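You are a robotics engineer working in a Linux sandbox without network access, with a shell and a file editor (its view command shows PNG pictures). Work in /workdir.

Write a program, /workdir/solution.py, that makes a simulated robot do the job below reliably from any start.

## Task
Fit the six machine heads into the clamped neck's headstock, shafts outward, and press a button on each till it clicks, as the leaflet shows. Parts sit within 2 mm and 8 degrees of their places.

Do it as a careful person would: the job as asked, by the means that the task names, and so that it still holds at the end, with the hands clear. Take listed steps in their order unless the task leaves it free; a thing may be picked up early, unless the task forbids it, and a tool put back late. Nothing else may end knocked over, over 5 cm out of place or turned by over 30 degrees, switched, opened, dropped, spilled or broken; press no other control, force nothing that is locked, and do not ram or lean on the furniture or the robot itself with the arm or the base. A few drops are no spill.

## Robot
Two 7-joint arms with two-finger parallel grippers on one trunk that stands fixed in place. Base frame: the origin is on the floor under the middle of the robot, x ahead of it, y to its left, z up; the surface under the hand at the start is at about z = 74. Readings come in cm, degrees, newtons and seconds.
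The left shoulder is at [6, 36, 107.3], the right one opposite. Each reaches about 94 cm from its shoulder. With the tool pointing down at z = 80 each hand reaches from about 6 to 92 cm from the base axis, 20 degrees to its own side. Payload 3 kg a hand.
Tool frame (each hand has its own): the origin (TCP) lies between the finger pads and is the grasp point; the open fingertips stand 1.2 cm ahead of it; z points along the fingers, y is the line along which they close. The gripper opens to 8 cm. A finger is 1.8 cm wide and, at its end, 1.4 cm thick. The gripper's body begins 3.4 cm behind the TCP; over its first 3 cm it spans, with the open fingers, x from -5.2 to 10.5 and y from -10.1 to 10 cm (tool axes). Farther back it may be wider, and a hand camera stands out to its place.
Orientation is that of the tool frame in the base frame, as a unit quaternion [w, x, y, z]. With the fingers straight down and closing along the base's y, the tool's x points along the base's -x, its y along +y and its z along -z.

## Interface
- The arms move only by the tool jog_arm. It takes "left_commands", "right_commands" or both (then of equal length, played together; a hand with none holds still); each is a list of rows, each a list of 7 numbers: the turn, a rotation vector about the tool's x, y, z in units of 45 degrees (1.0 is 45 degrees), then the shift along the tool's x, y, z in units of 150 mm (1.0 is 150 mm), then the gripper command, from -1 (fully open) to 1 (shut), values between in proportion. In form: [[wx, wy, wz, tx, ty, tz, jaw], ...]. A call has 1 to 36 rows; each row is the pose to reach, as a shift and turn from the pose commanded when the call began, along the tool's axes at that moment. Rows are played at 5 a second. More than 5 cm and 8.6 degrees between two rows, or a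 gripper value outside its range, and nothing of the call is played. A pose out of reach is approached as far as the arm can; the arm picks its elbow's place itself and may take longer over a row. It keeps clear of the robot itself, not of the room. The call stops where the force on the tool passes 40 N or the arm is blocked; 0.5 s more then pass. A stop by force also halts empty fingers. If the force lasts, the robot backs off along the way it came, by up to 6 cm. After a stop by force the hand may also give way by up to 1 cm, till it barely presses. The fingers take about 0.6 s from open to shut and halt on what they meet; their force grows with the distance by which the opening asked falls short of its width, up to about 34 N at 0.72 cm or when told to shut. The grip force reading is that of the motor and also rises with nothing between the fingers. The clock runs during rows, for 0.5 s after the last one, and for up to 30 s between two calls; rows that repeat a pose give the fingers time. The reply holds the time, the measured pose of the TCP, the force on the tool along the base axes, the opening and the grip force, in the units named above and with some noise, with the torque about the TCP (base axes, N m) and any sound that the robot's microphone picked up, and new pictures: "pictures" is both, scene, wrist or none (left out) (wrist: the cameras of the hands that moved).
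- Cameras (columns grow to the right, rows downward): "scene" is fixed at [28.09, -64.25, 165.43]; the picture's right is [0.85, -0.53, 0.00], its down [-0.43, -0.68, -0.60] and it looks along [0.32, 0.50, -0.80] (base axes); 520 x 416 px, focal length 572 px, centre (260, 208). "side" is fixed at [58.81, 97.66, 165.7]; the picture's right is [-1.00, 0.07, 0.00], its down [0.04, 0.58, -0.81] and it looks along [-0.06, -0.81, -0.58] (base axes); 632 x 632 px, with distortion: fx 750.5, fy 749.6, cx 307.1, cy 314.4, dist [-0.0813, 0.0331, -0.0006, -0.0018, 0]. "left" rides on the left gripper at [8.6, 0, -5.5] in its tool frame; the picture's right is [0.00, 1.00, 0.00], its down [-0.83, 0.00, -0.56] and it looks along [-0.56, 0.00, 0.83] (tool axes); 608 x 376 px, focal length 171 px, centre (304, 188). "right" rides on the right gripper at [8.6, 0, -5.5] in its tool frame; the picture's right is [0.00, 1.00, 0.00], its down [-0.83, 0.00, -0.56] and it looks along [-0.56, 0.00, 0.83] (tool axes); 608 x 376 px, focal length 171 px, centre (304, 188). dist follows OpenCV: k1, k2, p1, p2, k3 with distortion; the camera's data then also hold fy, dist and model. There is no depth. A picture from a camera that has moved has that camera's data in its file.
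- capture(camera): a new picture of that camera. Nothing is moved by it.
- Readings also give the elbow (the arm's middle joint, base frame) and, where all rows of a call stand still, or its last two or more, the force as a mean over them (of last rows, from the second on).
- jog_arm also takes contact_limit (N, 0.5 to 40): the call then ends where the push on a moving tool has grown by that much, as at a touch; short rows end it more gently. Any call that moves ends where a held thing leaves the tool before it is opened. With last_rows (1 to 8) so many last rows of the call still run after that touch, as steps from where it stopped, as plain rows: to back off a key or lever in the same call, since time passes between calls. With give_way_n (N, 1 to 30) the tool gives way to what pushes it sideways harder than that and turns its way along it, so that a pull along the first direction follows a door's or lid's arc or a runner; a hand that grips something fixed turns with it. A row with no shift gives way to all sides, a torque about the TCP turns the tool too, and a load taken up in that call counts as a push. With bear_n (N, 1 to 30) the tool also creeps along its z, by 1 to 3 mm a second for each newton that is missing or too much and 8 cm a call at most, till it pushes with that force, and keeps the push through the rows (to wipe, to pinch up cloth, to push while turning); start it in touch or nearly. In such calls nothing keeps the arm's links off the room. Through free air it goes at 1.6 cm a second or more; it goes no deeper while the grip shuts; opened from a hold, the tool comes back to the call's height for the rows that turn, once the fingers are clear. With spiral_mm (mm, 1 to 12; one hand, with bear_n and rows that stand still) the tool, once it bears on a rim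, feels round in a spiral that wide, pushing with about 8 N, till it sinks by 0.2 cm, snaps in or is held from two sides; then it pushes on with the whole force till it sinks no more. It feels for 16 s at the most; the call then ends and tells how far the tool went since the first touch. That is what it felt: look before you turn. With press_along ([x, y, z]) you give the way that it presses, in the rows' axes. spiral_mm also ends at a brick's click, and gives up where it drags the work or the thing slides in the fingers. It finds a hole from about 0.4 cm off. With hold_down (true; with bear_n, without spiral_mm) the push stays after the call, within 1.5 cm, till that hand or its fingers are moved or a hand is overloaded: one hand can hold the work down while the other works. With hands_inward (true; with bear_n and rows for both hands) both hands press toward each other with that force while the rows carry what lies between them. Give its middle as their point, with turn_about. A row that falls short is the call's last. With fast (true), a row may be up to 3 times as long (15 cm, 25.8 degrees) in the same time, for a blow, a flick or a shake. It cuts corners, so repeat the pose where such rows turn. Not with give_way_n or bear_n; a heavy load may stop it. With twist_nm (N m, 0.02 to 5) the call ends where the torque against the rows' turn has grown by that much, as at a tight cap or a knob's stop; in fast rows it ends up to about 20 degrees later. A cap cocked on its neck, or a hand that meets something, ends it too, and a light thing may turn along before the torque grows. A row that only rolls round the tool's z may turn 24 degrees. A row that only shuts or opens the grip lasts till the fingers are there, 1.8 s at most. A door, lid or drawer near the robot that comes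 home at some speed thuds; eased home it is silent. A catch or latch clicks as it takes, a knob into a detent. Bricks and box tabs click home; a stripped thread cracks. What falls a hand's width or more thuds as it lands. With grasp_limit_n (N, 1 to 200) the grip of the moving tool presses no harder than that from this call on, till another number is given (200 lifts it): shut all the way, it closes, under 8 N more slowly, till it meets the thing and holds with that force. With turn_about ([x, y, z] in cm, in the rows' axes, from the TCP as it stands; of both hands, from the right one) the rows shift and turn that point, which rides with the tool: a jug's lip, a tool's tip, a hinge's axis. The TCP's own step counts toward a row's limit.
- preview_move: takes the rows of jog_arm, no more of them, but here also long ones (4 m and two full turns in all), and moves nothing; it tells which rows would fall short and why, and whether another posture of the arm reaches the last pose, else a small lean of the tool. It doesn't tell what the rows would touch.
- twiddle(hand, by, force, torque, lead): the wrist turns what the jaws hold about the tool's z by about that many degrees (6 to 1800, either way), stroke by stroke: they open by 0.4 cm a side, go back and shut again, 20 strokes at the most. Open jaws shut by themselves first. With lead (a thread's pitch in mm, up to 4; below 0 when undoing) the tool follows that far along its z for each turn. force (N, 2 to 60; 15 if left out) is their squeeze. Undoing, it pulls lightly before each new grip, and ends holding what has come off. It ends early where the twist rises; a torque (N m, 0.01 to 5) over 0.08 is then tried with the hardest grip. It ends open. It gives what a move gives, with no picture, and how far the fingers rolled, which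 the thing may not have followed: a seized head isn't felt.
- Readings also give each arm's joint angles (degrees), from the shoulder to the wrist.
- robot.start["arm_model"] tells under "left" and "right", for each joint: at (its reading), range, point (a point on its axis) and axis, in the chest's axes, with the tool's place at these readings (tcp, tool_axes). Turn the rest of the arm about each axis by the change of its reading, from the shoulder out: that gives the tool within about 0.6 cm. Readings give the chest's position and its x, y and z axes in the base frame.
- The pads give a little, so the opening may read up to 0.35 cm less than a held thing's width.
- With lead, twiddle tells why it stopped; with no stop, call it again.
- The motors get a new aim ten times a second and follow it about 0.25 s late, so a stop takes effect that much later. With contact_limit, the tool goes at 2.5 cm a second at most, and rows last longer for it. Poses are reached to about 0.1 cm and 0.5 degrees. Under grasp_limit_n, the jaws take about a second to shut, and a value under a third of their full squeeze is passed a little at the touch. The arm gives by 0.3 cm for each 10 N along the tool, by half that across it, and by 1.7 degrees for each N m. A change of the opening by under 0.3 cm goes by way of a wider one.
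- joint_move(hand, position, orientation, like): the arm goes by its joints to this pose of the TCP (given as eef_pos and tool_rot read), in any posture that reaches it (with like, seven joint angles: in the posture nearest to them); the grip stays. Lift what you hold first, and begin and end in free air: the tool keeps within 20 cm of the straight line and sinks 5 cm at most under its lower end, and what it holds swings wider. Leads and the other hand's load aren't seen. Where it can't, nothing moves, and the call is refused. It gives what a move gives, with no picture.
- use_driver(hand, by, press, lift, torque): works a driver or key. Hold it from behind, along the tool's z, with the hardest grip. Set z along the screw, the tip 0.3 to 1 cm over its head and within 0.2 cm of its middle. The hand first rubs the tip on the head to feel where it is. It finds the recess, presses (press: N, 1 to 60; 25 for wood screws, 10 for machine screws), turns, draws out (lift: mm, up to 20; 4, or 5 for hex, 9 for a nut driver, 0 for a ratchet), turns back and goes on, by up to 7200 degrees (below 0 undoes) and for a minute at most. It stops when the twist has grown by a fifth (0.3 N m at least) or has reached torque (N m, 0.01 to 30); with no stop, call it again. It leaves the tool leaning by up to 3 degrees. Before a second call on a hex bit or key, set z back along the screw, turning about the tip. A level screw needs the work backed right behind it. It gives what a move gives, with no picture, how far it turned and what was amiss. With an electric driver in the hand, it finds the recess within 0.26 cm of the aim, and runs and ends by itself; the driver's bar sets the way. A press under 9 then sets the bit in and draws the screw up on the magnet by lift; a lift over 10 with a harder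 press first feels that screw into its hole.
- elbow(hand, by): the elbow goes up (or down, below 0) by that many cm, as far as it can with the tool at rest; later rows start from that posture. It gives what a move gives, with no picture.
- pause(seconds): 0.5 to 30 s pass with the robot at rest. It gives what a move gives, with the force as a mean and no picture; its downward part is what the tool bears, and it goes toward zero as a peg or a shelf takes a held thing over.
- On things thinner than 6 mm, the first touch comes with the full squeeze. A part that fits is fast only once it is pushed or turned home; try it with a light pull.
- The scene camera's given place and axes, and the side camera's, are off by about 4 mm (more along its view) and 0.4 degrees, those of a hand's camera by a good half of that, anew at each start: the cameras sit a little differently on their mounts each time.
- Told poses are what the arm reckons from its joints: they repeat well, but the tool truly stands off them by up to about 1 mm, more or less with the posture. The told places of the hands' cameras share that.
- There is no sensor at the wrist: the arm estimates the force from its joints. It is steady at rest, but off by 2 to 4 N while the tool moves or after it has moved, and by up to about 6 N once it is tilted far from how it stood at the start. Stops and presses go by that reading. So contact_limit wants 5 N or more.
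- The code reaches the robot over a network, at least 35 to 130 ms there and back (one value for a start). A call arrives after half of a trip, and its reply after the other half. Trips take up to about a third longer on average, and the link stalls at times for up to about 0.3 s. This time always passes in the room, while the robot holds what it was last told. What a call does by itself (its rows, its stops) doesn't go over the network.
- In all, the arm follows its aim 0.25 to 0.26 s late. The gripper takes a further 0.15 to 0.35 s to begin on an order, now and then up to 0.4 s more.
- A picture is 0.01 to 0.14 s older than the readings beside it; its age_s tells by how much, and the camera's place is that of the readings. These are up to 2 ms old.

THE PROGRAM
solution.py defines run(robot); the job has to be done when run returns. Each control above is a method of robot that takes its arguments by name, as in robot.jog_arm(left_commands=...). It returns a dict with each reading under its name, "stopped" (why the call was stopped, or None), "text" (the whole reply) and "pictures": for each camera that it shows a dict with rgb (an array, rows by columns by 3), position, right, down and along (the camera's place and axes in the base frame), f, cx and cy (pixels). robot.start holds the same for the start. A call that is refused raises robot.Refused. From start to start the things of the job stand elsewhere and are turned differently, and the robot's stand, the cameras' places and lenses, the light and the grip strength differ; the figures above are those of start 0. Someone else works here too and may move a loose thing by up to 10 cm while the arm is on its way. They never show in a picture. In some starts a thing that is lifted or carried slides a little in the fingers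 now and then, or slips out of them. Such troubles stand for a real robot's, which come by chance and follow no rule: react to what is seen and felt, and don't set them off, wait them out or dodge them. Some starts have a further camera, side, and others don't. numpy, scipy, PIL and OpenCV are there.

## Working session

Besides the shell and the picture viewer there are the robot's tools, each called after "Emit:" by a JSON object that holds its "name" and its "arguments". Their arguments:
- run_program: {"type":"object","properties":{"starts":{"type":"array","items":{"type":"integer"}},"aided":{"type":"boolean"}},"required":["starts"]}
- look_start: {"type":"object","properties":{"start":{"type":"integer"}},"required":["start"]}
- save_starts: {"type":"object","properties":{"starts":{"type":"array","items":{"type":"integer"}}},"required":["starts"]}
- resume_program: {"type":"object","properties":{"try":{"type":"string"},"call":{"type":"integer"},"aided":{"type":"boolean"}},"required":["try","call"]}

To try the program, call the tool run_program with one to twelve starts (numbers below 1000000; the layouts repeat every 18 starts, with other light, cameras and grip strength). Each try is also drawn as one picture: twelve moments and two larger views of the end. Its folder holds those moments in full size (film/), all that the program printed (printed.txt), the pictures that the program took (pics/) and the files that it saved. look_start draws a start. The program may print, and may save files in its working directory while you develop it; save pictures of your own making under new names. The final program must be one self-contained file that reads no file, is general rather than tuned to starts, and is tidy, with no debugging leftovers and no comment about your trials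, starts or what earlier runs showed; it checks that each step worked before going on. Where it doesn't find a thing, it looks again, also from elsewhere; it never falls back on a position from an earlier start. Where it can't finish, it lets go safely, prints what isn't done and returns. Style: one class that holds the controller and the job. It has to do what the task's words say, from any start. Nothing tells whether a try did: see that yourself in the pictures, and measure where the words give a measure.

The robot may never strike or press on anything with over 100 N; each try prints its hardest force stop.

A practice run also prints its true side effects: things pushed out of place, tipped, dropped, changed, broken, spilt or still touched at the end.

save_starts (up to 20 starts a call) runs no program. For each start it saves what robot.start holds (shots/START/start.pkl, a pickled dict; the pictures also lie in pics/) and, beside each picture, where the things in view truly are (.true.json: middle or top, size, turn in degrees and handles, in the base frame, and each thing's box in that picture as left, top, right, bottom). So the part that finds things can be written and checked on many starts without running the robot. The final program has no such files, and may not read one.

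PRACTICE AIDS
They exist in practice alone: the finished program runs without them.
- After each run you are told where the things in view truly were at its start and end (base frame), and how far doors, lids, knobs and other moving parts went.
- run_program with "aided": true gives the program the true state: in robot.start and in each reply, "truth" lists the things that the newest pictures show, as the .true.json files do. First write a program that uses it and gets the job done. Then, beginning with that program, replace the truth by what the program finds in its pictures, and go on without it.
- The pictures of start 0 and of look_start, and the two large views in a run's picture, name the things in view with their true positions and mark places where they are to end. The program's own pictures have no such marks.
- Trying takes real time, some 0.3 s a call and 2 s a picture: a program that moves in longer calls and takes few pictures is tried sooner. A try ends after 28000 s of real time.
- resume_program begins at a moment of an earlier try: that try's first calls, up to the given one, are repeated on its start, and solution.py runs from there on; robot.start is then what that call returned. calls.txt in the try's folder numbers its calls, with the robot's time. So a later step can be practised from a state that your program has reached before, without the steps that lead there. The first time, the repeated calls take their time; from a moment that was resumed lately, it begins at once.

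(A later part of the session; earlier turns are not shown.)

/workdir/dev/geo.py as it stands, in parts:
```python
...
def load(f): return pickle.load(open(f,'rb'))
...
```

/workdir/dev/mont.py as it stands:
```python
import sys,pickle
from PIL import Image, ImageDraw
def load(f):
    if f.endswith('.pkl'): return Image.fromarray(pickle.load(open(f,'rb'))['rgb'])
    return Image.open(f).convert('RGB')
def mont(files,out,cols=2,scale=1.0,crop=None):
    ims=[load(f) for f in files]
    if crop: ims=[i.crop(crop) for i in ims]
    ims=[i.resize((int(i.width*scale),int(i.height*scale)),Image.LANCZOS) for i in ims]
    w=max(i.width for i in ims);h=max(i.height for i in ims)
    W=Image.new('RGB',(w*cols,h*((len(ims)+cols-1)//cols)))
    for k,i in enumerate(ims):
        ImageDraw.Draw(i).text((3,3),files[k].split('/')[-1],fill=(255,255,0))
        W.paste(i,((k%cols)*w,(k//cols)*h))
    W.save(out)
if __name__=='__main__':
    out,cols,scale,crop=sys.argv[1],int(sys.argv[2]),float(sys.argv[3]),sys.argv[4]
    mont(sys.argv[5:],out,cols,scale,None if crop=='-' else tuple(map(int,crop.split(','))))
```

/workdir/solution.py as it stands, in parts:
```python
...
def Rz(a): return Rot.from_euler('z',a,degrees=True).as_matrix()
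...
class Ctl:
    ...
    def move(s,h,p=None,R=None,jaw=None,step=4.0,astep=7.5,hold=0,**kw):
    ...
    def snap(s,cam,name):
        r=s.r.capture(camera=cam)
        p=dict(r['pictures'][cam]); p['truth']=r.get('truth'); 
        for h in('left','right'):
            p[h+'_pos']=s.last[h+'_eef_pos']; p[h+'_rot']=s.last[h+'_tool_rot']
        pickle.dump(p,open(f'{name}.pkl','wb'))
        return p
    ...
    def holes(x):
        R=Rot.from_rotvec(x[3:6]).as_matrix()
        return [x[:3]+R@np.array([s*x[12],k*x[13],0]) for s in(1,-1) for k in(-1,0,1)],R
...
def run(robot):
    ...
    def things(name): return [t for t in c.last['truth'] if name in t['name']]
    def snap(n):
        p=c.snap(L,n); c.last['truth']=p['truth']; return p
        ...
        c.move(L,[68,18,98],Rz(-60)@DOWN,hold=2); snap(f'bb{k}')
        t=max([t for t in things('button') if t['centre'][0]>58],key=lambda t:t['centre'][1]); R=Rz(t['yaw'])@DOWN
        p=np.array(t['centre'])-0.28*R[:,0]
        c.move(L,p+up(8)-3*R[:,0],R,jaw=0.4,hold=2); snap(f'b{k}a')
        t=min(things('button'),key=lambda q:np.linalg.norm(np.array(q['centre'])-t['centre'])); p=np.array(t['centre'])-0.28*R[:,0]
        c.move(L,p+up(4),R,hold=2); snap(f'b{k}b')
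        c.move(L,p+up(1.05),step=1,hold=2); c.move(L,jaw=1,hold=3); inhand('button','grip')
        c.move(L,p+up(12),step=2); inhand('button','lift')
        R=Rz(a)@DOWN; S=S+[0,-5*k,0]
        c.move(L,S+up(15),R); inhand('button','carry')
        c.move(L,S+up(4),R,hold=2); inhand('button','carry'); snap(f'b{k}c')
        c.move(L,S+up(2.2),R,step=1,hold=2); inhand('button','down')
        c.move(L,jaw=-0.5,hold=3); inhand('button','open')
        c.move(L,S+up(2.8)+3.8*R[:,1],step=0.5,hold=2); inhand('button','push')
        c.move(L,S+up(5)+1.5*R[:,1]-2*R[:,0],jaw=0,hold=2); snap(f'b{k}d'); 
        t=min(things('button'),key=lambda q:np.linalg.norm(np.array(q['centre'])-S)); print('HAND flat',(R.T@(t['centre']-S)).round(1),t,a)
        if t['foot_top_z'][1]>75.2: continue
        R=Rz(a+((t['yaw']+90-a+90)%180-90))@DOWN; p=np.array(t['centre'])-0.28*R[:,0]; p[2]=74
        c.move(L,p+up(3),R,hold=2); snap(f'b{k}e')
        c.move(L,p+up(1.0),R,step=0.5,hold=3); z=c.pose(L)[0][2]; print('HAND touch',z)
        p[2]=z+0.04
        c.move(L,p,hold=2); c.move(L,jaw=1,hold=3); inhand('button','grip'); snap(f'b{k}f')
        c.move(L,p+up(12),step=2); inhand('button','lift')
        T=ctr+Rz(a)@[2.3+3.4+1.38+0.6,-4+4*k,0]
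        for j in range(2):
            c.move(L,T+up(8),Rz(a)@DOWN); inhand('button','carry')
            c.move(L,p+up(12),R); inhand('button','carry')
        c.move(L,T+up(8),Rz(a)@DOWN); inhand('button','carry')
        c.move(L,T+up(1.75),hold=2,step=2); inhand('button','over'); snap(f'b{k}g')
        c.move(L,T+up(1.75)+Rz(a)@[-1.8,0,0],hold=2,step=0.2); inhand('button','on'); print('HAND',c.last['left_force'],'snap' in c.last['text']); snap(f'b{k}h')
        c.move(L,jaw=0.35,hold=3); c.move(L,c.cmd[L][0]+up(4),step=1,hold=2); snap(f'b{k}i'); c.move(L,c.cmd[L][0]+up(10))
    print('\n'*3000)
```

```bash
cd /workdir; cat > /tmp/t.py <<'EOF'
import sys,re
for d in sys.argv[1:]:
    print(d); prev=None
    for l in open(d+'/printed.txt'):
        if l.startswith('ALL neck'): print(l.strip())
        if 'heard' in l or 'force' in l.lower() and not l.startswith('HAND'): print('   ',l.strip()[:200])
        if not l.startswith('HAND'): continue
        m=re.match(r'HAND (\w+) ([\d.]+) \[(.*)\] (\S+) (\S+) (\S+) (\S+)',l)
        if m:
            v=[float(x) for x in m[3].split()]+[float(m[4]),float(m[5]),float(m[6])]
            if m[1] in('grip',) or (m[1] not in('push','open') and (max(abs(a-b) for a,b in zip(v[:3],prev[:3]))>0.13 or abs(v[4]-prev[4])>1.5 or (abs(v[3]-prev[3])>2 and v[5]!=2.2))): print(l.strip()[5:])
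            prev=v
        else: print(re.sub(r"'name.*'centre'|'size.*'yaw'","",l.strip()[5:]))
EOF
python3 /tmp/t.py runs/009_start*
```

```text
runs/009_start0
ALL neck 4.2425466 [60.81 -6.98 80.15] -0.0 [ 0.02 -0.04 -0.18] [0.09 0.14 0.19]
grip 34.4 [-0.89 -0.02  2.06] -90 90 4.0 1.76
left 56.8 [-0.81  0.02  5.59] -90 90 3.9 2.76
grip 66.6 [-0.89 -0.04  2.04] -90 90 4.0 1.76
left 86.4 [-0.78 -0.04  5.61] -90 90 3.9 2.76
grip 97.2 [ 0.26 -0.03  1.08] 78 90 2.2 0.76
carry 102.2 [0.42 0.05 1.08] 70 90 2.3 0.74
flat [ 0.4  1.5 -0.4] {: [45.4, -11.5, 74.4], : -89.0, 'tilt': 90, 'foot_top_z': [74.0, 74.8]} -0.023222127983213874
touch 75.3
grip 116.8 [0.34 0.05 0.91] -89 90 0.8 2.12
    l [ 66.69 -10.98  81.9 ] err [0.06 0.08 0.03] dR [ 0.1 -0.1  0.1] F [2.75, -0.27, 0.29] op 2.12  ['heard: snap']
[3.0, -0.3, 0.2] True
grip 147.8 [ 0.1  -0.12  1.07] 162 90 2.2 0.76
carry 152.7 [0.33 0.   1.09] 120 90 2.2 0.74
flat [ 0.3  1.6 -0.4] {: [45.5, -16.4, 74.4], : -89.0, 'tilt': 90, 'foot_top_z': [74.0, 74.8]} -0.023222127983213874
touch 75.31
grip 167.6 [0.31 0.09 0.91] -90 90 0.8 2.12
    l [66.69 -6.98 81.9 ] err [0.05 0.03 0.01] dR [-0.  -0.1 -0.3] F [1.85, -0.63, -0.43] op 2.12  ['heard: snap']
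[1.7, -0.8, -0.5] True
runs/009_start1
ALL neck 4.242549 [65.73  3.01 80.18] 0.1 [ 0.1   0.08 -0.32] [-0.08 -0.15 -0.19]
grip 35.9 [-0.84  0.03  2.02] -90 90 3.9 1.8
left 56.5 [-0.85 -0.06  5.54] -90 90 3.9 2.78
grip 66.9 [-0.87 -0.04  2.  ] -90 90 4.0 1.8
left 89.1 [-0.82 -0.03  5.59] -90 90 3.9 2.78
grip 100.8 [ 0.32 -0.02  1.06] 19 90 2.2 0.75
flat [ 0.3  1.6 -0.4] {: [50.4, -1.4, 74.4], : -89.0, 'tilt': 90, 'foot_top_z': [74.0, 74.8]} 0.11462330737857948
touch 75.24
grip 122.1 [0.38 0.04 0.84] -90 90 0.8 2.12
    l [71.62 -0.98 81.93] err [ 0.17  0.02 -0.02] dR [ 0.  -0.2 -0.1] F [3.89, -0.49, -0.36] op 2.12  ['heard: snap']
[4.3, -0.8, -0.4] True
grip 153.1 [ 0.05 -0.04  1.04] 117 90 2.2 0.75
carry 159.9 [0.14 0.03 0.99] 107 90 2.3 0.75
down 161.4 [0.1  0.06 0.98] 111 90 2.3 0.75
flat [ 0.1  1.5 -0.4] {: [50.6, -6.5, 74.4], : -89.0, 'tilt': 90, 'foot_top_z': [74.0, 74.8]} 0.11462330737857948
    l [50.88 -6.5  75.  ] err [0.05 0.11 0.27] dR [0.  0.  0.3] F [0.8, 0.9, 0.7] op 4.0 stopped in row 5 (left hand): the force on the tool passed its limit at 40 N (the readings are from after the stop)
touch 75.27
grip 173.3 [ 0.18 -0.04  0.86] -90 90 0.8 2.12
    l [71.61  3.02 81.93] err [ 0.02 -0.05  0.  ] dR [-0.2 -0.1 -0.1] F [1.46, 2.13, -2.44] op 2.12  ['heard: snap', 'stops so far: 1, the hardest at 40 N']
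[1.4, 2.5, -2.4] True
runs/009_start2
ALL neck 4.242627 [ 60.7  -12.01  80.21] 0.1 [0.33 0.33 0.14] [-0.05 -0.13 -0.22]
grip 36.4 [-0.92  0.03  2.07] -90 90 3.9 1.76
left 59.4 [-0.91  0.01  5.63] -90 90 3.9 2.77
grip 70.0 [-0.89  0.01  2.05] -90 90 3.9 1.76
left 90.0 [-0.88  0.06  5.65] -90 90 4.0 2.77
grip 101.0 [0.35 0.01 1.03] 87 90 2.2 0.76
carry 106.0 [ 0.28 -0.02  0.97] -55 90 2.3 0.76
flat [ 0.3  1.6 -0.4] {: [45.4, -16.4, 74.4], : -90.0, 'tilt': 90, 'foot_top_z': [74.0, 74.8]} 0.0655969697220198
touch 75.23
grip 122.1 [0.28 0.03 0.85] -90 90 0.8 2.11
[2.7, 1.0, 3.3] False
    l [ 66.59 -16.    81.96] err [ 0.24 -0.06  0.17] dR [0. 0. 0.] F [0.4, -0.77, -0.92] op 2.61  ['heard: thud']
grip 154.3 [0.39 0.04 0.93] 149 90 2.2 0.74
flat [ 0.3  1.  -0.4] {: [45.4, -22.0, 74.4], : -89.0, 'tilt': 90, 'foot_top_z': [74.0, 74.8]} 0.0655969697220198
touch 75.24
grip 174.6 [ 0.28 -0.04  0.85] -88 91 0.8 2.12
    l [ 66.58 -12.    81.96] err [ 0.15 -0.03 -0.11] dR [ 0.1 -0.2 -0.2] F [1.35, 1.09, 1.55] op 2.11  ['heard: snap']
[1.6, 1.4, 1.4] True
runs/009_start3
ALL neck 4.242374 [65.75 -6.97 80.29] -0.2 [ 0.08 -0.23  0.03] [ 0.07 -0.26 -0.19]
grip 34.2 [-0.89  0.05  1.99] -90 90 4.0 1.79
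left 56.4 [-0.9  -0.04  5.71] -88 90 3.9 2.8
grip 66.5 [-0.9   0.02  1.98] -90 90 4.0 1.79
left 86.6 [-0.84 -0.17  5.7 ] -92 90 4.0 2.8
grip 97.3 [ 0.22 -0.07  1.09] -86 90 2.2 0.77
flat [ 0.3  1.2 -0.4] {: [50.4, -11.7, 74.4], : -90.0, 'tilt': 90, 'foot_top_z': [74.0, 74.8]} -0.16868628652326983
touch 75.27
grip 117.1 [0.27 0.01 0.9 ] -90 90 0.8 2.13
[2.6, -0.7, 4.9] False
    l [ 71.62 -10.99  82.04] err [0.13 0.12 0.31] dR [ 0.2 -0.1 -0. ] F [0.19, -0.9, 0.2] op 2.62  ['heard: thud']
grip 152.4 [ 0.31 -0.04  1.12] 56 90 2.2 0.77
carry 159.3 [0.47 0.   1.05] 55 90 2.3 0.77
flat [ 0.4  1.1 -0.4] {: [50.3, -16.8, 74.4], : -90.0, 'tilt': 90, 'foot_top_z': [74.0, 74.8]} -0.16868628652326983
touch 75.3
grip 172.5 [0.21 0.01 0.91] -90 90 0.8 2.13
[18.8, -0.6, 4.6] False
    l [72.38 -6.8  82.65] err [-0.83 -0.23 -0.66] dR [-0.2  0.8  0.5] F [0.51, 0.4, -0.89] op 2.62  ['heard: snap']
```

```bash
cd /workdir; cp solution.py dev/exp1.py; cp /tmp/t.py dev/slips.py
python3 - <<'EOF'
s=open('/workdir/solution.py').read()
s=s.replace("c.move(L,p+up(1.0),R,step=0.5,hold=3)","c.move(L,p+up(1.5),R,step=1,hold=1); c.move(L,p+up(1.1),R,step=0.05,hold=3)")
s=s.replace("S=S+[0,-5*k,0]","S=S+[0,-1*k,0]")
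s=s.replace("T=ctr+Rz(a)@[2.3+3.4+1.38+0.6,-4+4*k,0]","th=min(things('head'),key=lambda q:np.linalg.norm(q['centre']-(ctr+Rz(a)@[3,-4+4*k,0]))); T=ctr+Rz(a)@[2.3+3.4+1.38+0.6,-4+4*k+3.4*np.radians(th['yaw']+90-a),0]; T[2]=z+4.93")
open('/workdir/solution.py','w').write(s)
EOF
cp solution.py dev/exp1.py
```

```text
(no output)
```

Emit:
{"name": "run_program", "arguments": {"starts": [4,5,6,7,8,9,10,11,12,13,14,15], "aided": true}}

```text
start 4: the program ran to its end; ended at 203 s after 138 calls; force stops 0; side effects: none; picture: runs/010_start4/film.png
truly, at the start (base frame, cm): machine head middle [48.9, 14.6, 76.6], turned -110.0 degrees; machine head middle [47.1, 9.8, 76.6], turned -110.0 degrees; machine head middle [45.3, 4.9, 76.6], turned -110.0 degrees; machine head middle [55.3, 12.3, 76.6], turned -110.0 degrees; machine head middle [53.5, 7.4, 76.6], turned -110.0 degrees; machine head middle [51.6, 2.5, 76.6], turned -110.0 degrees; tuning button middle [72.6, 22.9, 76.3], turned -92.0 degrees; tuning button middle [72.5, 17.7, 76.3], turned -92.0 degrees; tuning button middle [72.3, 12.5, 76.3], turned -92.0 degrees; tuning button middle [77.8, 22.7, 76.3], turned -92.0 degrees; tuning button middle [77.7, 17.5, 76.3], turned -92.0 degrees; tuning button middle [77.5, 12.3, 76.3], turned -92.0 degrees
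truly, at the end (base frame, cm): machine head middle [48.9, 15.1, 76.6], turned -110.0 degrees; machine head middle [68.9, -2.0, 79.6], turned -89.0 degrees; machine head middle [68.9, -6.1, 79.6], turned -94.0 degrees; machine head middle [55.3, 12.7, 76.6], turned -110.0 degrees; machine head middle [53.5, 7.9, 76.6], turned -110.0 degrees; machine head middle [51.7, 3.0, 76.6], turned -110.0 degrees; tuning button middle [71.6, -6.3, 80.9], turned -94.0 degrees; tuning button middle [73.0, 17.2, 76.3], turned -86.0 degrees; tuning button middle [73.3, 12.6, 76.3], turned -83.0 degrees; tuning button middle [71.4, -1.9, 80.9], turned -89.0 degrees; tuning button middle [75.0, 17.3, 76.2], turned 13.0 degrees; tuning button middle [78.6, 12.1, 76.3], turned -85.0 degrees; leaflet middle [93.9, 0.7, 87.3], turned -96.0 degrees; grooved walnut block middle [75.5, 17.7, 74.9], turned -85.0 degrees; drilled walnut block middle [50.4, 9.0, 75.6], turned -110.0 degrees

start 5: the program crashed; ended at 0 s after 1 calls; force stops 0; side effects: none; picture: runs/010_start5/film.png
truly, at the start (base frame, cm): machine head middle [48.9, 14.4, 76.6], turned -94.0 degrees; machine head middle [48.5, 9.2, 76.6], turned -94.0 degrees; machine head middle [48.2, 4.0, 76.6], turned -94.0 degrees; machine head middle [55.6, 14.0, 76.6], turned -94.0 degrees; machine head middle [55.3, 8.8, 76.6], turned -94.0 degrees; machine head middle [55.0, 3.6, 76.6], turned -94.0 degrees; tuning button middle [75.0, 23.1, 76.3], turned -100.0 degrees; tuning button middle [74.0, 18.0, 76.3], turned -100.0 degrees; tuning button middle [73.1, 12.9, 76.3], turned -100.0 degrees; tuning button middle [80.1, 22.1, 76.3], turned -100.0 degrees; tuning button middle [79.2, 17.0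, 76.3], turned -100.0 degrees; tuning button middle [78.2, 11.9, 76.3], turned -100.0 degrees
truly, at the end (base frame, cm): machine head middle [48.9, 14.4, 76.6], turned -94.0 degrees; machine head middle [48.5, 9.2, 76.6], turned -94.0 degrees; machine head middle [48.2, 4.0, 76.6], turned -94.0 degrees; machine head middle [55.6, 14.0, 76.6], turned -94.0 degrees; machine head middle [55.3, 8.8, 76.6], turned -94.0 degrees; machine head middle [55.0, 3.6, 76.6], turned -94.0 degrees; tuning button middle [75.0, 23.1, 76.3], turned -100.0 degrees; tuning button middle [74.0, 18.0, 76.3], turned -100.0 degrees; tuning button middle [73.1, 12.9, 76.3], turned -100.0 degrees; tuning button middle [80.1, 22.1, 76.3], turned -100.0 degrees; tuning button middle [79.2, 17.0, 76.3], turned -100.0 degrees; tuning button middle [78.2, 11.9, 76.3], turned -100.0 degrees
Traceback (most recent call last):
  File "solution.py", line 146, in run
    c.move('right',[40,-50,115],DOWN)
    ~~~~~~^^^^^^^^^^^^^^^^^^^^^^^^^^^
  File "solution.py", line 30, in move
    s.last=s.r.jog_arm(**{h+'_commands':rows},**kw)
           ~~~~~~~~~~~^^^^^^^^^^^^^^^^^^^^^^^^^^^^^
Refused: -1.0025 is not a number from -1 to 1

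start 6: the program crashed; ended at 0 s after 1 calls; force stops 0; side effects: none; picture: runs/010_start6/film.png
truly, at the start (base frame, cm): machine head middle [48.1, 12.4, 76.6], turned -64.0 degrees; machine head middle [50.4, 7.8, 76.6], turned -64.0 degrees; machine head middle [52.7, 3.1, 76.6], turned -64.0 degrees; machine head middle [54.2, 15.5, 76.6], turned -64.0 degrees; machine head middle [56.5, 10.8, 76.6], turned -64.0 degrees; machine head middle [58.8, 6.1, 76.6], turned -64.0 degrees; tuning button middle [75.2, 13.0, 76.3], turned -121.0 degrees; tuning button middle [72.5, 8.6, 76.3], turned -121.0 degrees; tuning button middle [69.8, 4.1, 76.3], turned -121.0 degrees; tuning button middle [79.6, 10.3, 76.3], turned -121.0 degrees; tuning button middle [76.9, 5.9, 76.3], turned -121.0 degrees; tuning button middle [74.2, 1.4, 76.3], turned -121.0 degrees; drilled walnut block middle [53.6, 9.3, 75.6], turned -64.0 degrees
truly, at the end (base frame, cm): machine head middle [48.1, 12.4, 76.6], turned -64.0 degrees; machine head middle [50.4, 7.8, 76.6], turned -64.0 degrees; machine head middle [52.7, 3.1, 76.6], turned -64.0 degrees; machine head middle [54.2, 15.5, 76.6], turned -64.0 degrees; machine head middle [56.5, 10.8, 76.6], turned -64.0 degrees; machine head middle [58.8, 6.1, 76.6], turned -64.0 degrees; tuning button middle [75.2, 13.0, 76.3], turned -121.0 degrees; tuning button middle [72.5, 8.6, 76.3], turned -121.0 degrees; tuning button middle [69.8, 4.1, 76.3], turned -121.0 degrees; tuning button middle [79.6, 10.3, 76.3], turned -121.0 degrees; tuning button middle [76.9, 5.9, 76.3], turned -121.0 degrees; tuning button middle [74.2, 1.4, 76.3], turned -121.0 degrees; drilled walnut block middle [53.6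, 9.3, 75.6], turned -64.0 degrees
Traceback (most recent call last):
  File "solution.py", line 146, in run
    c.move('right',[40,-50,115],DOWN)
    ~~~~~~^^^^^^^^^^^^^^^^^^^^^^^^^^^
  File "solution.py", line 30, in move
    s.last=s.r.jog_arm(**{h+'_commands':rows},**kw)
           ~~~~~~~~~~~^^^^^^^^^^^^^^^^^^^^^^^^^^^^^
Refused: -1.0025 is not a number from -1 to 1

start 7: the program ran to its end; ended at 204 s after 138 calls; force stops 0; side effects: none; picture: runs/010_start7/film.png
truly, at the start (base frame, cm): machine head middle [46.4, 21.3, 76.6], turned -94.0 degrees; machine head middle [46.0, 16.1, 76.6], turned -94.0 degrees; machine head middle [45.6, 10.9, 76.6], turned -94.0 degrees; machine head middle [53.2, 20.8, 76.6], turned -94.0 degrees; machine head middle [52.8, 15.6, 76.6], turned -94.0 degrees; machine head middle [52.4, 10.4, 76.6], turned -94.0 degrees; tuning button middle [66.3, 13.1, 76.3], turned -74.0 degrees; tuning button middle [67.7, 8.1, 76.3], turned -74.0 degrees; tuning button middle [69.1, 3.1, 76.3], turned -74.0 degrees; tuning button middle [71.3, 14.6, 76.3], turned -74.0 degrees; tuning button middle [72.7, 9.6, 76.3], turned -74.0 degrees; tuning button middle [74.1, 4.6, 76.3], turned -74.0 degrees; drilled walnut block middle [49.5, 15.8, 75.6], turned -94.0 degrees; leaflet middle [90.3, -12.6, 87.3], turned -88.0 degrees
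truly, at the end (base frame, cm): machine head middle [46.4, 21.3, 76.6], turned -94.0 degrees; machine head middle [63.9, -6.9, 79.6], turned -88.0 degrees; machine head middle [63.9, -11.1, 79.6], turned -93.0 degrees; machine head middle [53.2, 20.8, 76.6], turned -94.0 degrees; machine head middle [52.8, 15.6, 76.6], turned -94.0 degrees; machine head middle [52.4, 10.4, 76.6], turned -94.0 degrees; tuning button middle [66.4, -6.9, 80.9], turned -88.0 degrees; tuning button middle [67.7, 8.2, 76.3], turned -74.0 degrees; tuning button middle [69.1, 3.2, 76.3], turned -74.0 degrees; tuning button middle [66.4, -11.2, 80.9], turned -93.0 degrees; tuning button middle [72.7, 9.6, 76.3], turned -74.0 degrees; tuning button middle [74.1, 4.6, 76.3], turned -74.0 degrees; grooved walnut block middle [70.2, 8.9, 74.9], turned -74.0 degrees; leaflet middle [90.3, -12.6, 87.3], turned -88.0 degrees; drilled walnut block middle [49.5, 15.8, 75.6], turned -94.0 degrees

start 8: the program ran to its end; ended at 195 s after 138 calls; force stops 0; side effects: none; picture: runs/010_start8/film.png
truly, at the start (base frame, cm): machine head middle [46.3, 20.5, 76.6], turned -84.0 degrees; machine head middle [46.8, 15.3, 76.6], turned -84.0 degrees; machine head middle [47.4, 10.1, 76.6], turned -84.0 degrees; machine head middle [53.0, 21.2, 76.6], turned -84.0 degrees; machine head middle [53.6, 16.1, 76.6], turned -84.0 degrees; machine head middle [54.2, 10.9, 76.6], turned -84.0 degrees; tuning button middle [72.6, 27.3, 76.3], turned -118.0 degrees; tuning button middle [70.2, 22.7, 76.3], turned -118.0 degrees; tuning button middle [67.8, 18.1, 76.3], turned -118.0 degrees; tuning button middle [77.3, 24.9, 76.3], turned -118.0 degrees; tuning button middle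 [74.8, 20.3, 76.3], turned -118.0 degrees; tuning button middle [72.4, 15.7, 76.3], turned -118.0 degrees; drilled walnut block middle [50.3, 15.7, 75.6], turned -84.0 degrees
truly, at the end (base frame, cm): machine head middle [68.9, -6.0, 79.6], turned -88.0 degrees; machine head middle [68.9, -2.0, 79.6], turned -88.0 degrees; machine head middle [47.4, 10.1, 76.6], turned -84.0 degrees; machine head middle [53.0, 21.2, 76.6], turned -84.0 degrees; machine head middle [53.6, 16.1, 76.6], turned -84.0 degrees; machine head middle [54.2, 10.9, 76.6], turned -84.0 degrees; tuning button middle [71.9, -5.9, 80.8], turned -67.0 degrees; tuning button middle [70.2, 22.7, 76.3], turned -117.0 degrees; tuning button middle [67.8, 18.1, 76.3], turned -117.0 degrees; tuning button middle [71.5, -1.9, 80.9], turned -88.0 degrees; tuning button middle [74.8, 20.3, 76.3], turned -117.0 degrees; tuning button middle [72.4, 15.7, 76.3], turned -118.0 degrees; leaflet middle [96.9, 1.9, 87.3], turned -86.0 degrees; grooved walnut block middle [72.5, 21.5, 74.9], turned -118.0 degrees; drilled walnut block middle [50.3, 15.7, 75.6], turned -84.0 degrees

start 9: the program ran to its end; ended at 205 s after 138 calls; force stops 0; side effects: none; picture: runs/010_start9/film.png
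truly, at the start (base frame, cm): machine head middle [57.5, 18.8, 76.6], turned -119.0 degrees; machine head middle [55.0, 14.3, 76.6], turned -119.0 degrees; machine head middle [52.4, 9.7, 76.6], turned -119.0 degrees; machine head middle [63.5, 15.5, 76.6], turned -119.0 degrees; machine head middle [60.9, 10.9, 76.6], turned -119.0 degrees; machine head middle [58.4, 6.4, 76.6], turned -119.0 degrees; tuning button middle [77.9, 24.6, 76.3], turned -101.0 degrees; tuning button middle [76.9, 19.5, 76.3], turned -101.0 degrees; tuning button middle [75.9, 14.4, 76.3], turned -101.0 degrees; tuning button middle [83.0, 23.6, 76.3], turned -101.0 degrees; tuning button middle [82.0, 18.5, 76.3], turned -101.0 degrees; tuning button middle [81.0, 13.4, 76.3], turned -101.0 degrees
truly, at the end (base frame, cm): machine head middle [57.5, 18.8, 76.6], turned -119.0 degrees; machine head middle [73.9, -2.0, 79.6], turned -91.0 degrees; machine head middle [73.9, -6.0, 79.6], turned -90.0 degrees; machine head middle [63.5, 15.5, 76.6], turned -119.0 degrees; machine head middle [60.9, 10.9, 76.6], turned -119.0 degrees; machine head middle [58.4, 6.4, 76.6], turned -119.0 degrees; tuning button middle [87.7, -4.5, 74.4], turned 32.0 degrees; tuning button middle [76.9, 19.5, 76.3], turned -101.0 degrees; tuning button middle [75.9, 14.4, 76.3], turned -101.0 degrees; tuning button middle [80.7, -1.6, 75.1], turned -60.0 degrees; tuning button middle [82.0, 18.5, 76.3], turned -101.0 degrees; tuning button middle [81.0, 13.4, 76.3], turned -101.0 degrees; leaflet middle [99.8, 5.2, 87.3], turned -97.0 degrees; grooved walnut block middle [79.4, 19.0, 74.9], turned -101.0 degrees; drilled walnut block middle [58.0, 12.6, 75.6], turned -119.0 degrees

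start 10: the program ran to its end; ended at 194 s after 138 calls; force stops 0; side effects: none; picture: runs/010_start10/film.png
truly, at the start (base frame, cm): machine head middle [39.2, 19.2, 76.6], turned -63.0 degrees; machine head middle [41.6, 14.5, 76.6], turned -63.0 degrees; machine head middle [43.9, 9.9, 76.6], turned -63.0 degrees; machine head middle [45.3, 22.2, 76.6], turned -63.0 degrees; machine head middle [47.6, 17.6, 76.6], turned -63.0 degrees; machine head middle [50.0, 13.0, 76.6], turned -63.0 degrees; tuning button middle [72.8, 19.3, 76.3], turned -54.0 degrees; tuning button middle [75.9, 15.1, 76.3], turned -54.0 degrees; tuning button middle [78.9, 10.9, 76.3], turned -54.0 degrees; tuning button middle [77.1, 22.4, 76.3], turned -54.0 degrees; tuning button middle [80.1, 18.2, 76.3], turned -54.0 degrees; tuning button middle [83.1, 14.0, 76.3], turned -54.0 degrees; drilled walnut block middle [44.7, 16.1, 75.6], turned -63.0 degrees; leaflet middle [86.2, -16.5, 87.3], turned -97.0 degrees
truly, at the end (base frame, cm): machine head middle [63.9, -10.9, 79.6], turned -87.0 degrees; machine head middle [63.9, -7.2, 79.7], turned -102.0 degrees; machine head middle [43.9, 9.9, 76.6], turned -63.0 degrees; machine head middle [45.3, 22.2, 76.6], turned -63.0 degrees; machine head middle [47.6, 17.6, 76.6], turned -63.0 degrees; machine head middle [50.0, 13.0, 76.6], turned -63.0 degrees; tuning button middle [67.5, -7.2, 74.4], turned -88.0 degrees; tuning button middle [75.9, 15.1, 76.3], turned -54.0 degrees; tuning button middle [78.9, 10.9, 76.3], turned -49.0 degrees; tuning button middle [66.4, -10.8, 80.9], turned -87.0 degrees; tuning button middle [80.1, 18.2, 76.3], turned -53.0 degrees; tuning button middle [83.2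, 14.0, 76.3], turned -53.0 degrees; leaflet middle [86.2, -16.5, 87.3], turned -97.0 degrees; grooved walnut block middle [78.0, 16.7, 74.9], turned -54.0 degrees; drilled walnut block middle [44.7, 16.1, 75.6], turned -63.0 degrees

start 11: the program ran to its end; ended at 168 s after 117 calls; force stops 0; side effects: none; picture: runs/010_start11/film.png
truly, at the start (base frame, cm): machine head middle [53.9, 12.7, 76.6], turned -83.0 degrees; machine head middle [54.5, 7.6, 76.6], turned -83.0 degrees; machine head middle [55.1, 2.4, 76.6], turned -83.0 degrees; machine head middle [60.7, 13.5, 76.6], turned -83.0 degrees; machine head middle [61.3, 8.4, 76.6], turned -83.0 degrees; machine head middle [61.9, 3.2, 76.6], turned -83.0 degrees; tuning button middle [75.1, 16.6, 76.3], turned -59.0 degrees; tuning button middle [77.8, 12.1, 76.3], turned -59.0 degrees; tuning button middle [80.5, 7.7, 76.3], turned -59.0 degrees; tuning button middle [79.6, 19.3, 76.3], turned -59.0 degrees; tuning button middle [82.3, 14.8, 76.3], turned -59.0 degrees; tuning button middle [85.0, 10.4, 76.3], turned -59.0 degrees; drilled walnut block middle [58.0, 8.0, 75.6], turned -83.0 degrees
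truly, at the end (base frame, cm): machine head middle [68.9, -16.1, 79.7], turned -101.0 degrees; machine head middle [68.9, -12.0, 79.6], turned -91.0 degrees; machine head middle [55.1, 2.4, 76.6], turned -83.0 degrees; machine head middle [60.7, 13.5, 76.6], turned -83.0 degrees; machine head middle [61.3, 8.4, 76.6], turned -83.0 degrees; machine head middle [61.9, 3.2, 76.6], turned -83.0 degrees; tuning button middle [50.4, -18.6, 74.9], turned -91.0 degrees; tuning button middle [77.9, 12.1, 76.3], turned -67.0 degrees; tuning button middle [80.5, 7.7, 76.3], turned -60.0 degrees; tuning button middle [51.0, -16.8, 74.4], turned -90.0 degrees; tuning button middle [82.3, 14.8, 76.3], turned -62.0 degrees; tuning button middle [85.0, 10.4, 76.3], turned -71.0 degrees; drilled walnut block middle [58.0, 8.0, 75.6], turned -83.0 degrees; leaflet middle [91.8, -19.6, 87.3], turned -88.0 degrees; grooved walnut block middle [80.1, 13.5, 74.9], turned -59.0 degrees

start 12: the program ran to its end; ended at 205 s after 138 calls; force stops 0; side effects: none; picture: runs/010_start12/film.png
truly, at the start (base frame, cm): machine head middle [47.3, 19.4, 76.6], turned -81.0 degrees; machine head middle [48.2, 14.2, 76.6], turned -81.0 degrees; machine head middle [49.0, 9.1, 76.6], turned -81.0 degrees; machine head middle [54.0, 20.5, 76.6], turned -81.0 degrees; machine head middle [54.9, 15.3, 76.6], turned -81.0 degrees; machine head middle [55.7, 10.2, 76.6], turned -81.0 degrees; tuning button middle [72.5, 8.2, 76.3], turned -73.0 degrees; tuning button middle [74.0, 3.2, 76.3], turned -73.0 degrees; tuning button middle [75.5, -1.8, 76.3], turned -73.0 degrees; tuning button middle [77.4, 9.7, 76.3], turned -73.0 degrees; tuning button middle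 [79.0, 4.7, 76.3], turned -73.0 degrees; tuning button middle [80.5, -0.2, 76.3], turned -73.0 degrees; drilled walnut block middle [51.6, 14.8, 75.6], turned -81.0 degrees
truly, at the end (base frame, cm): machine head middle [68.9, -10.8, 79.7], turned -75.0 degrees; machine head middle [68.9, -6.8, 79.7], turned -75.0 degrees; machine head middle [49.0, 9.1, 76.6], turned -81.0 degrees; machine head middle [54.0, 20.5, 76.6], turned -81.0 degrees; machine head middle [54.9, 15.3, 76.6], turned -81.0 degrees; machine head middle [55.7, 10.2, 76.6], turned -81.0 degrees; tuning button middle [74.7, -11.7, 74.4], turned -1.0 degrees; tuning button middle [74.0, 3.2, 76.3], turned -73.0 degrees; tuning button middle [75.5, -1.8, 76.3], turned -73.0 degrees; tuning button middle [84.6, -17.1, 74.4], turned -2.0 degrees; tuning button middle [78.9, 4.7, 76.3], turned -73.0 degrees; tuning button middle [80.5, -0.2, 76.3], turned -73.0 degrees; grooved walnut block middle [76.4, 4.0, 74.9], turned -73.0 degrees; leaflet middle [96.4, -6.1, 87.3], turned -94.0 degrees; drilled walnut block middle [51.6, 14.8, 75.6], turned -81.0 degrees

start 13: the program ran to its end; ended at 197 s after 138 calls; force stops 0; side effects: none; picture: runs/010_start13/film.png
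truly, at the start (base frame, cm): machine head middle [44.7, 22.0, 76.6], turned -67.0 degrees; machine head middle [46.8, 17.2, 76.6], turned -67.0 degrees; machine head middle [48.8, 12.4, 76.6], turned -67.0 degrees; machine head middle [51.0, 24.7, 76.6], turned -67.0 degrees; machine head middle [53.0, 19.9, 76.6], turned -67.0 degrees; machine head middle [55.0, 15.1, 76.6], turned -67.0 degrees; tuning button middle [64.0, 20.4, 76.3], turned -73.0 degrees; tuning button middle [65.6, 15.5, 76.3], turned -73.0 degrees; tuning button middle [67.1, 10.5, 76.3], turned -73.0 degrees; tuning button middle [69.0, 21.9, 76.3], turned -73.0 degrees; tuning button middle [70.5, 17.0, 76.3], turned -73.0 degrees; tuning button middle [72.0, 12.0, 76.3], turned -73.0 degrees; drilled walnut block middle [50.0, 18.6, 75.6], turned -67.0 degrees; leaflet middle [85.4, -17.1, 87.3], turned -89.0 degrees
truly, at the end (base frame, cm): machine head middle [63.9, -11.0, 79.6], turned -90.0 degrees; machine head middle [63.9, -7.2, 79.7], turned -106.0 degrees; machine head middle [48.8, 12.4, 76.6], turned -67.0 degrees; machine head middle [51.0, 24.7, 76.6], turned -67.0 degrees; machine head middle [53.0, 19.9, 76.6], turned -67.0 degrees; machine head middle [55.0, 15.1, 76.6], turned -67.0 degrees; tuning button middle [69.1, -7.0, 74.4], turned -60.0 degrees; tuning button middle [65.5, 15.4, 76.3], turned -72.0 degrees; tuning button middle [67.1, 10.5, 76.3], turned -72.0 degrees; tuning button middle [66.4, -11.0, 80.9], turned -90.0 degrees; tuning button middle [70.5, 17.0, 76.3], turned -72.0 degrees; tuning button middle [72.0, 12.0, 76.3], turned -72.0 degrees; leaflet middle [85.4, -17.1, 87.3], turned -89.0 degrees; grooved walnut block middle [68.0, 16.2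, 74.9], turned -73.0 degrees; drilled walnut block middle [50.0, 18.6, 75.6], turned -67.0 degrees

start 14: the program ran to its end; ended at 200 s after 138 calls; force stops 0; side effects: none; picture: runs/010_start14/film.png
truly, at the start (base frame, cm): machine head middle [53.6, 21.3, 76.6], turned -93.0 degrees; machine head middle [53.3, 16.1, 76.6], turned -93.0 degrees; machine head middle [53.0, 10.9, 76.6], turned -93.0 degrees; machine head middle [60.4, 21.0, 76.6], turned -93.0 degrees; machine head middle [60.1, 15.8, 76.6], turned -93.0 degrees; machine head middle [59.8, 10.6, 76.6], turned -93.0 degrees; tuning button middle [69.7, 23.3, 76.3], turned -85.0 degrees; tuning button middle [70.1, 18.1, 76.3], turned -85.0 degrees; tuning button middle [70.5, 12.9, 76.3], turned -85.0 degrees; tuning button middle [74.9, 23.7, 76.3], turned -85.0 degrees; tuning button middle [75.3, 18.5, 76.3], turned -85.0 degrees; tuning button middle [75.7, 13.4, 76.3], turned -85.0 degrees; drilled walnut block middle [56.8, 15.9, 75.6], turned -93.0 degrees
truly, at the end (base frame, cm): machine head middle [53.6, 21.3, 76.6], turned -93.0 degrees; machine head middle [68.9, -7.0, 79.6], turned -87.0 degrees; machine head middle [79.3, -12.1, 76.0], turned 4.0 degrees; machine head middle [60.4, 21.0, 76.6], turned -93.0 degrees; machine head middle [60.1, 15.8, 76.6], turned -93.0 degrees; machine head middle [59.8, 10.6, 76.6], turned -93.0 degrees; tuning button middle [58.5, -10.4, 74.4], turned -75.0 degrees; tuning button middle [70.1, 18.1, 76.3], turned -86.0 degrees; tuning button middle [70.5, 13.0, 76.3], turned -85.0 degrees; tuning button middle [80.3, -15.7, 74.4], turned 135.0 degrees; tuning button middle [75.3, 18.5, 76.3], turned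 -86.0 degrees; tuning button middle [75.7, 13.4, 76.3], turned -86.0 degrees; leaflet middle [95.0, -10.0, 87.3], turned -81.0 degrees; grooved walnut block middle [72.7, 18.3, 74.9], turned -86.0 degrees; drilled walnut block middle [56.8, 16.0, 75.6], turned -93.0 degrees

start 15: the program ran to its end; ended at 204 s after 138 calls; force stops 0; side effects: none; picture: runs/010_start15/film.png
truly, at the start (base frame, cm): machine head middle [48.0, 26.5, 76.6], turned -88.0 degrees; machine head middle [48.2, 21.3, 76.6], turned -88.0 degrees; machine head middle [48.3, 16.1, 76.6], turned -88.0 degrees; machine head middle [54.8, 26.7, 76.6], turned -88.0 degrees; machine head middle [55.0, 21.5, 76.6], turned -88.0 degrees; machine head middle [55.1, 16.3, 76.6], turned -88.0 degrees; tuning button middle [67.6, 24.9, 76.3], turned -71.0 degrees; tuning button middle [69.3, 20.0, 76.3], turned -71.0 degrees; tuning button middle [70.9, 15.1, 76.3], turned -71.0 degrees; tuning button middle [72.5, 26.6, 76.3], turned -71.0 degrees; tuning button middle [74.2, 21.7, 76.3], turned -71.0 degrees; tuning button middle [75.8, 16.7, 76.3], turned -71.0 degrees; drilled walnut block middle [51.6, 21.4, 75.6], turned -88.0 degrees
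truly, at the end (base frame, cm): machine head middle [63.9, -6.1, 79.6], turned -94.0 degrees; machine head middle [63.9, -2.0, 79.6], turned -89.0 degrees; machine head middle [48.3, 16.1, 76.6], turned -88.0 degrees; machine head middle [54.8, 26.7, 76.6], turned -88.0 degrees; machine head middle [55.0, 21.5, 76.6], turned -88.0 degrees; machine head middle [55.1, 16.3, 76.6], turned -88.0 degrees; tuning button middle [66.4, -1.9, 80.9], turned -89.0 degrees; tuning button middle [69.3, 20.0, 76.3], turned -71.0 degrees; tuning button middle [70.9, 15.1, 76.3], turned -71.0 degrees; tuning button middle [66.4, -6.3, 80.9], turned -94.0 degrees; tuning button middle [74.2, 21.7, 76.3], turned -71.0 degrees; tuning button middle [75.8, 16.7, 76.3], turned -71.0 degrees; leaflet middle [89.3, -13.6, 87.3], turned -85.0 degrees; grooved walnut block middle [71.7, 20.8, 74.9], turned -71.0 degrees; drilled walnut block middle [51.6, 21.4, 75.6], turned -88.0 degrees
```

```bash
cd /workdir; python3 dev/slips.py runs/010_start{4,7,8,9,10,11,12,13,14,15} | grep -v -E '^grip|^left|^touch|^flat|snap|True$|False$|^ALL' | cut -c1-150; python3 - <<'EOF'
import glob,pickle,numpy as np
from scipy.spatial.transform import Rotation as Rot
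import re
for d in sorted(glob.glob('runs/009*')+glob.glob('runs/010*'),key=lambda s:int(s.split('start')[1])):
    try: tr=pickle.load(open(d+'/sv.pkl','rb'))['truth']+pickle.load(open(d+'/sv2.pkl','rb'))['truth']+pickle.load(open(d+'/bb0.pkl','rb'))['truth']
    except Exception: continue
    lf=[t for t in tr if t['name']=='leaflet']
    if not lf: print(d,'no leaflet'); continue
    lf=lf[0]; R=Rot.from_euler('z',lf['yaw']+90,degrees=True).as_matrix()
    u,w=np.meshgrid(np.linspace(0,1,40),np.linspace(-21,21,85)); P=np.stack([-9.65+19.3*u,w,26.5*u-13.25],-1).reshape(-1,3)@R.T+lf['centre']
    out=[]
    for t in [t for t in pickle.load(open(d+'/sv.pkl','rb'))['truth'] if 'button' in t['name']]:
        Rt=Rot.from_euler('z',t['yaw'],degrees=True).as_matrix()@np.diag([-1,1,-1.]); p=np.array(t['centre'])-0.28*Rt[:,0]+[0,0,1.05]
        Q=(P-p)@Rt; lo=np.array([-5.2,-10.1,-16]);hi=np.array([10.5,10,-3.4])
        out.append(np.linalg.norm(np.maximum(0,np.maximum(lo-Q,Q-hi)),axis=1).min())
    m=re.search(r'ALL neck \S+ \[(.*?)\]',open(d+'/printed.txt').read()); c=np.array(m[1].split(),float)
    front=P[P[:,2]<74.2]; 
    print(d,c[:2],'pick clearance',np.round(min(out),1),'leaflet front dist',np.linalg.norm(front[:,:2]-c[:2],axis=1).min().round(1))
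EOF
```

```text
runs/010_start4
runs/010_start7
carry 164.2 [ 0.24 -0.05  1.06] -89 90 2.3 0.76
runs/010_start8
carry 45.6 [-0.74  0.16  2.08] -81 91 4.0 1.78
lift 176.2 [ 0.58 -0.04  0.84] -89 90 0.8 2.12
runs/010_start9
    l [75.1  -5.95 86.43] err [ 0.   -0.01  0.01] dR [0. 0. 0.] F [-0.59, -1.33, 3.33] op 2.63  ['heard: thud']
    l [76.54 -2.08 81.84] err [ 0.12 -0.    0.37] dR [ 0.1 -0.2  0.1] F [-0.05, -1.9, 1.67] op 2.63  ['heard: thud']
runs/010_start10
carry 71.8 [-0.9  -0.12  2.03] -102 90 4.0 1.78
carry 103.7 [0.24 0.   1.01] -20 90 2.3 0.74
carry 105.2 [ 0.27 -0.03  1.09] -12 90 2.3 0.74
carry 157.0 [0.14 0.04 0.99] -115 90 2.3 0.74
runs/010_start11
carry 52.8 [-0.91 -0.19  2.14] -99 91 4.0 1.77
    l [ 50.68 -16.9   87.25] err [-0.03 -0.04  0.04] dR [-0.1 -0.1 -0.3] F [1.4, 0.8, 1.4] op 0.0  ['heard: thud']
carry 134.2 [-0.12 -0.09 12.59] -90 90 0.8 0.0
carry 135.2 [ 3.3  -0.28 12.92] -90 90 0.8 0.0
over 137.4 [15.96 -0.17  9.38] -90 90 0.8 0.0
carry 160.1 [ 0.24 -0.09  1.15] -10 89 2.3 0.75
runs/010_start12
carry 46.3 [-0.89  0.08  2.1 ] -81 90 4.0 1.8
carry 48.9 [-0.73  0.17  2.39] -80 94 4.3 1.8
carry 78.5 [-0.9   0.13  2.07] -83 90 4.0 1.8
carry 81.4 [-0.9   0.12  2.2 ] -83 91 4.1 1.8
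    l [ 71.56 -10.07  81.88] err [0.15 0.09 0.27] dR [ 0.1  0.  -0. ] F [0.82, -1.93, 0.42] op 2.64  ['heard: thud']
carry 188.7 [0.28 0.03 0.96] -90 90 0.8 2.12
runs/010_start13
carry 76.6 [-0.75 -0.12  2.11] -98 90 3.9 1.77
carry 106.5 [ 0.4  -0.03  1.08] 45 90 2.3 0.75
    l [66.58 -8.01 81.93] err [0.4  0.09 0.46] dR [ 0.6 -0.5 -0.2] F [0.42, -0.73, 0.43] op 2.61  ['heard: thud']
runs/010_start14
carry 40.5 [-0.85  0.23  2.18] -79 91 4.0 1.77
carry 42.5 [-0.72  0.17  2.68] -79 95 4.4 1.75
carry 46.8 [-0.67  0.24  3.15] -79 98 4.7 1.75
carry 160.4 [0.12 0.05 0.95] -74 90 2.2 0.74
    l [73.37 -7.02 88.17] err [ 0.02  0.19 -0.01] dR [ 0.   0.  -0.1] F [-1.7, 0.1, -0.4] op 0.0 stopped in row 6 (left hand): the held thing left the
carry 182.2 [-6.89 -8.88 13.76] 135 90 0.8 0.0
carry 184.1 [-7.57  1.85 12.88] -75 90 0.8 0.0
carry 185.9 [-6.94 -8.68 13.73] 135 90 0.8 0.0
carry 187.7 [-7.54  1.91 12.88] -75 90 0.8 0.0
carry 189.8 [-6.94 -8.71 13.71] 135 90 0.8 0.0
over 191.6 [-7.01 -8.74  7.46] 135 90 0.8 0.0
on 194.5 [-8.12 -8.86  7.92] 135 90 0.8 0.0
runs/010_start15
runs/009_start0 [60.81 -6.98] pick clearance 4.7 leaflet front dist 10.3
runs/009_start1 [65.73  3.01] pick clearance 5.8 leaflet front dist 16.6
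runs/009_start2 [ 60.7  -12.01] pick clearance 1.8 leaflet front dist 18.4
runs/009_start3 [65.75 -6.97] pick clearance 7.0 leaflet front dist 19.4
runs/010_start4 [65.76 -2.01] pick clearance 1.9 leaflet front dist 18.1
runs/010_start7 [60.7  -6.96] pick clearance 0.0 leaflet front dist 19.7
runs/010_start8 [65.72 -1.97] pick clearance 2.5 leaflet front dist 21.7
runs/010_start9 [70.66 -2.02] pick clearance 3.1 leaflet front dist 18.4
runs/010_start10 [60.7  -7.06] pick clearance 2.1 leaflet front dist 16.8
runs/010_start11 no leaflet
runs/010_start12 [65.67 -6.97] pick clearance 0.3 leaflet front dist 20.9
runs/010_start13 [60.7  -7.06] pick clearance 4.7 leaflet front dist 14.9
runs/010_start14 [65.69 -7.02] pick clearance 0.8 leaflet front dist 18.8
runs/010_start15 [60.69 -2.04] pick clearance 5.9 leaflet front dist 17.8
```

```bash
cd /workdir
grep -n -B3 -A12 'HAND grip' runs/010_start4/printed.txt | grep -E '^[0-9]+.l |grip' | awk '{print}' | python3 -c "
import sys,re
for l in sys.stdin:
    m=re.search(r'err \[(.*?)\].*F \[(.*?)\]',l)
    if m and (max(abs(float(x)) for x in m[1].split())>0.15 or max(abs(float(x)) for x in m[2].split(','))>3): print(l.strip()[:140])
"; echo; grep -B6 -A1 'HAND on' runs/010_start9/printed.txt | cut -c1-130 | tail -9; grep -E 'touch|ALL neck' runs/010_start9/printed.txt; python3 - <<'EOF'
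import pickle
for f in ['sv','hb0','h0a','hb1','bb0','b0a','b0b','b0c','bb1','b1a','b1b','b1c']:
    print(f,[(t['name'][:4],t['centre'][:2],t['yaw']) for t in pickle.load(open(f'runs/010_start4/{f}.pkl','rb'))['truth'] if 'block' in t['name']])
EOF
cd runs/010_start4;  python3 ../../dev/mont.py ../../view/a.png 4 1 104,0,504,320 bb0.pkl b0a.pkl b0b.pkl bb1.pkl b1a.pkl b1b.pkl ../010_start9/b0g.pkl ../010_start9/b1g.pkl
```

```text
82-l [50.77 -4.29 76.8 ] err [ 0.06 -0.15 -0.02] dR [ 0.2 -0.2 -0. ] F [0.04, -3.84, 0.56] op 5.96

--
HAND carry 190.5 [0.33 0.02 0.8 ] -90 90 0.8 2.14
l [78.34 -2.07 88.09] err [-1.26 -0.25 -0.05] dR [ 0.  -0.1 -0.3] F [-1.3, -2.8, 0.3] op 2.14  ['left hand out of reach, approache
HAND carry 192.6 [0.28 0.02 0.74] -89 90 0.8 2.14
l [78.34 -2.07 81.84] err [-1.17 -0.05  4.69] dR [-0.   0.  -0.1] F [-1.2, -1.7, 2.2] op 2.14  ['left hand out of reach, approache
HAND over 193.6 [0.27 0.02 0.73] -89 90 0.8 2.14
l [76.54 -2.08 81.84] err [ 0.12 -0.01  0.36] dR [ 0.1 -0.2  0.1] F [0.16, -2.48, 9.1] op 2.14  
HAND on 199.5 [ 0.26 -0.01  0.8 ] -89 90 0.8 2.14
HAND [0.5, -2.7, 9.2] False
ALL neck 4.2424693 [70.66 -2.02 80.22] 0.0 [-0.13  0.01  0.24] [ 0.02  0.08 -0.02]
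HAND touch 75.18
HAND touch 75.16
sv [('dril', [50.3, 8.5], -110.0), ('groo', [75.1, 17.6], -92.0)]
hb0 [('dril', [50.3, 8.5], -110.0), ('groo', [75.1, 17.6], -92.0)]
h0a [('dril', [50.3, 8.5], -110.0), ('groo', [75.1, 17.6], -92.0)]
hb1 [('dril', [50.3, 8.5], -110.0), ('groo', [75.1, 17.6], -92.0)]
bb0 [('groo', [75.1, 17.6], -92.0), ('dril', [50.3, 8.5], -110.0)]
b0a [('groo', [75.1, 17.6], -92.0), ('dril', [50.3, 8.5], -110.0)]
b0b [('groo', [75.1, 17.6], -92.0), ('dril', [50.3, 8.5], -110.0)]
b0c [('dril', [50.3, 8.5], -110.0), ('groo', [75.0, 17.6], -92.0)]
bb1 [('groo', [75.0, 17.6], -92.0), ('dril', [50.4, 9.0], -110.0)]
b1a [('groo', [75.0, 17.6], -92.0), ('dril', [50.4, 9.0], -110.0)]
b1b [('groo', [75.0, 17.6], -92.0), ('dril', [50.4, 9.0], -110.0)]
b1c [('dril', [50.4, 9.0], -110.0), ('groo', [75.5, 17.7], -85.0)]
```

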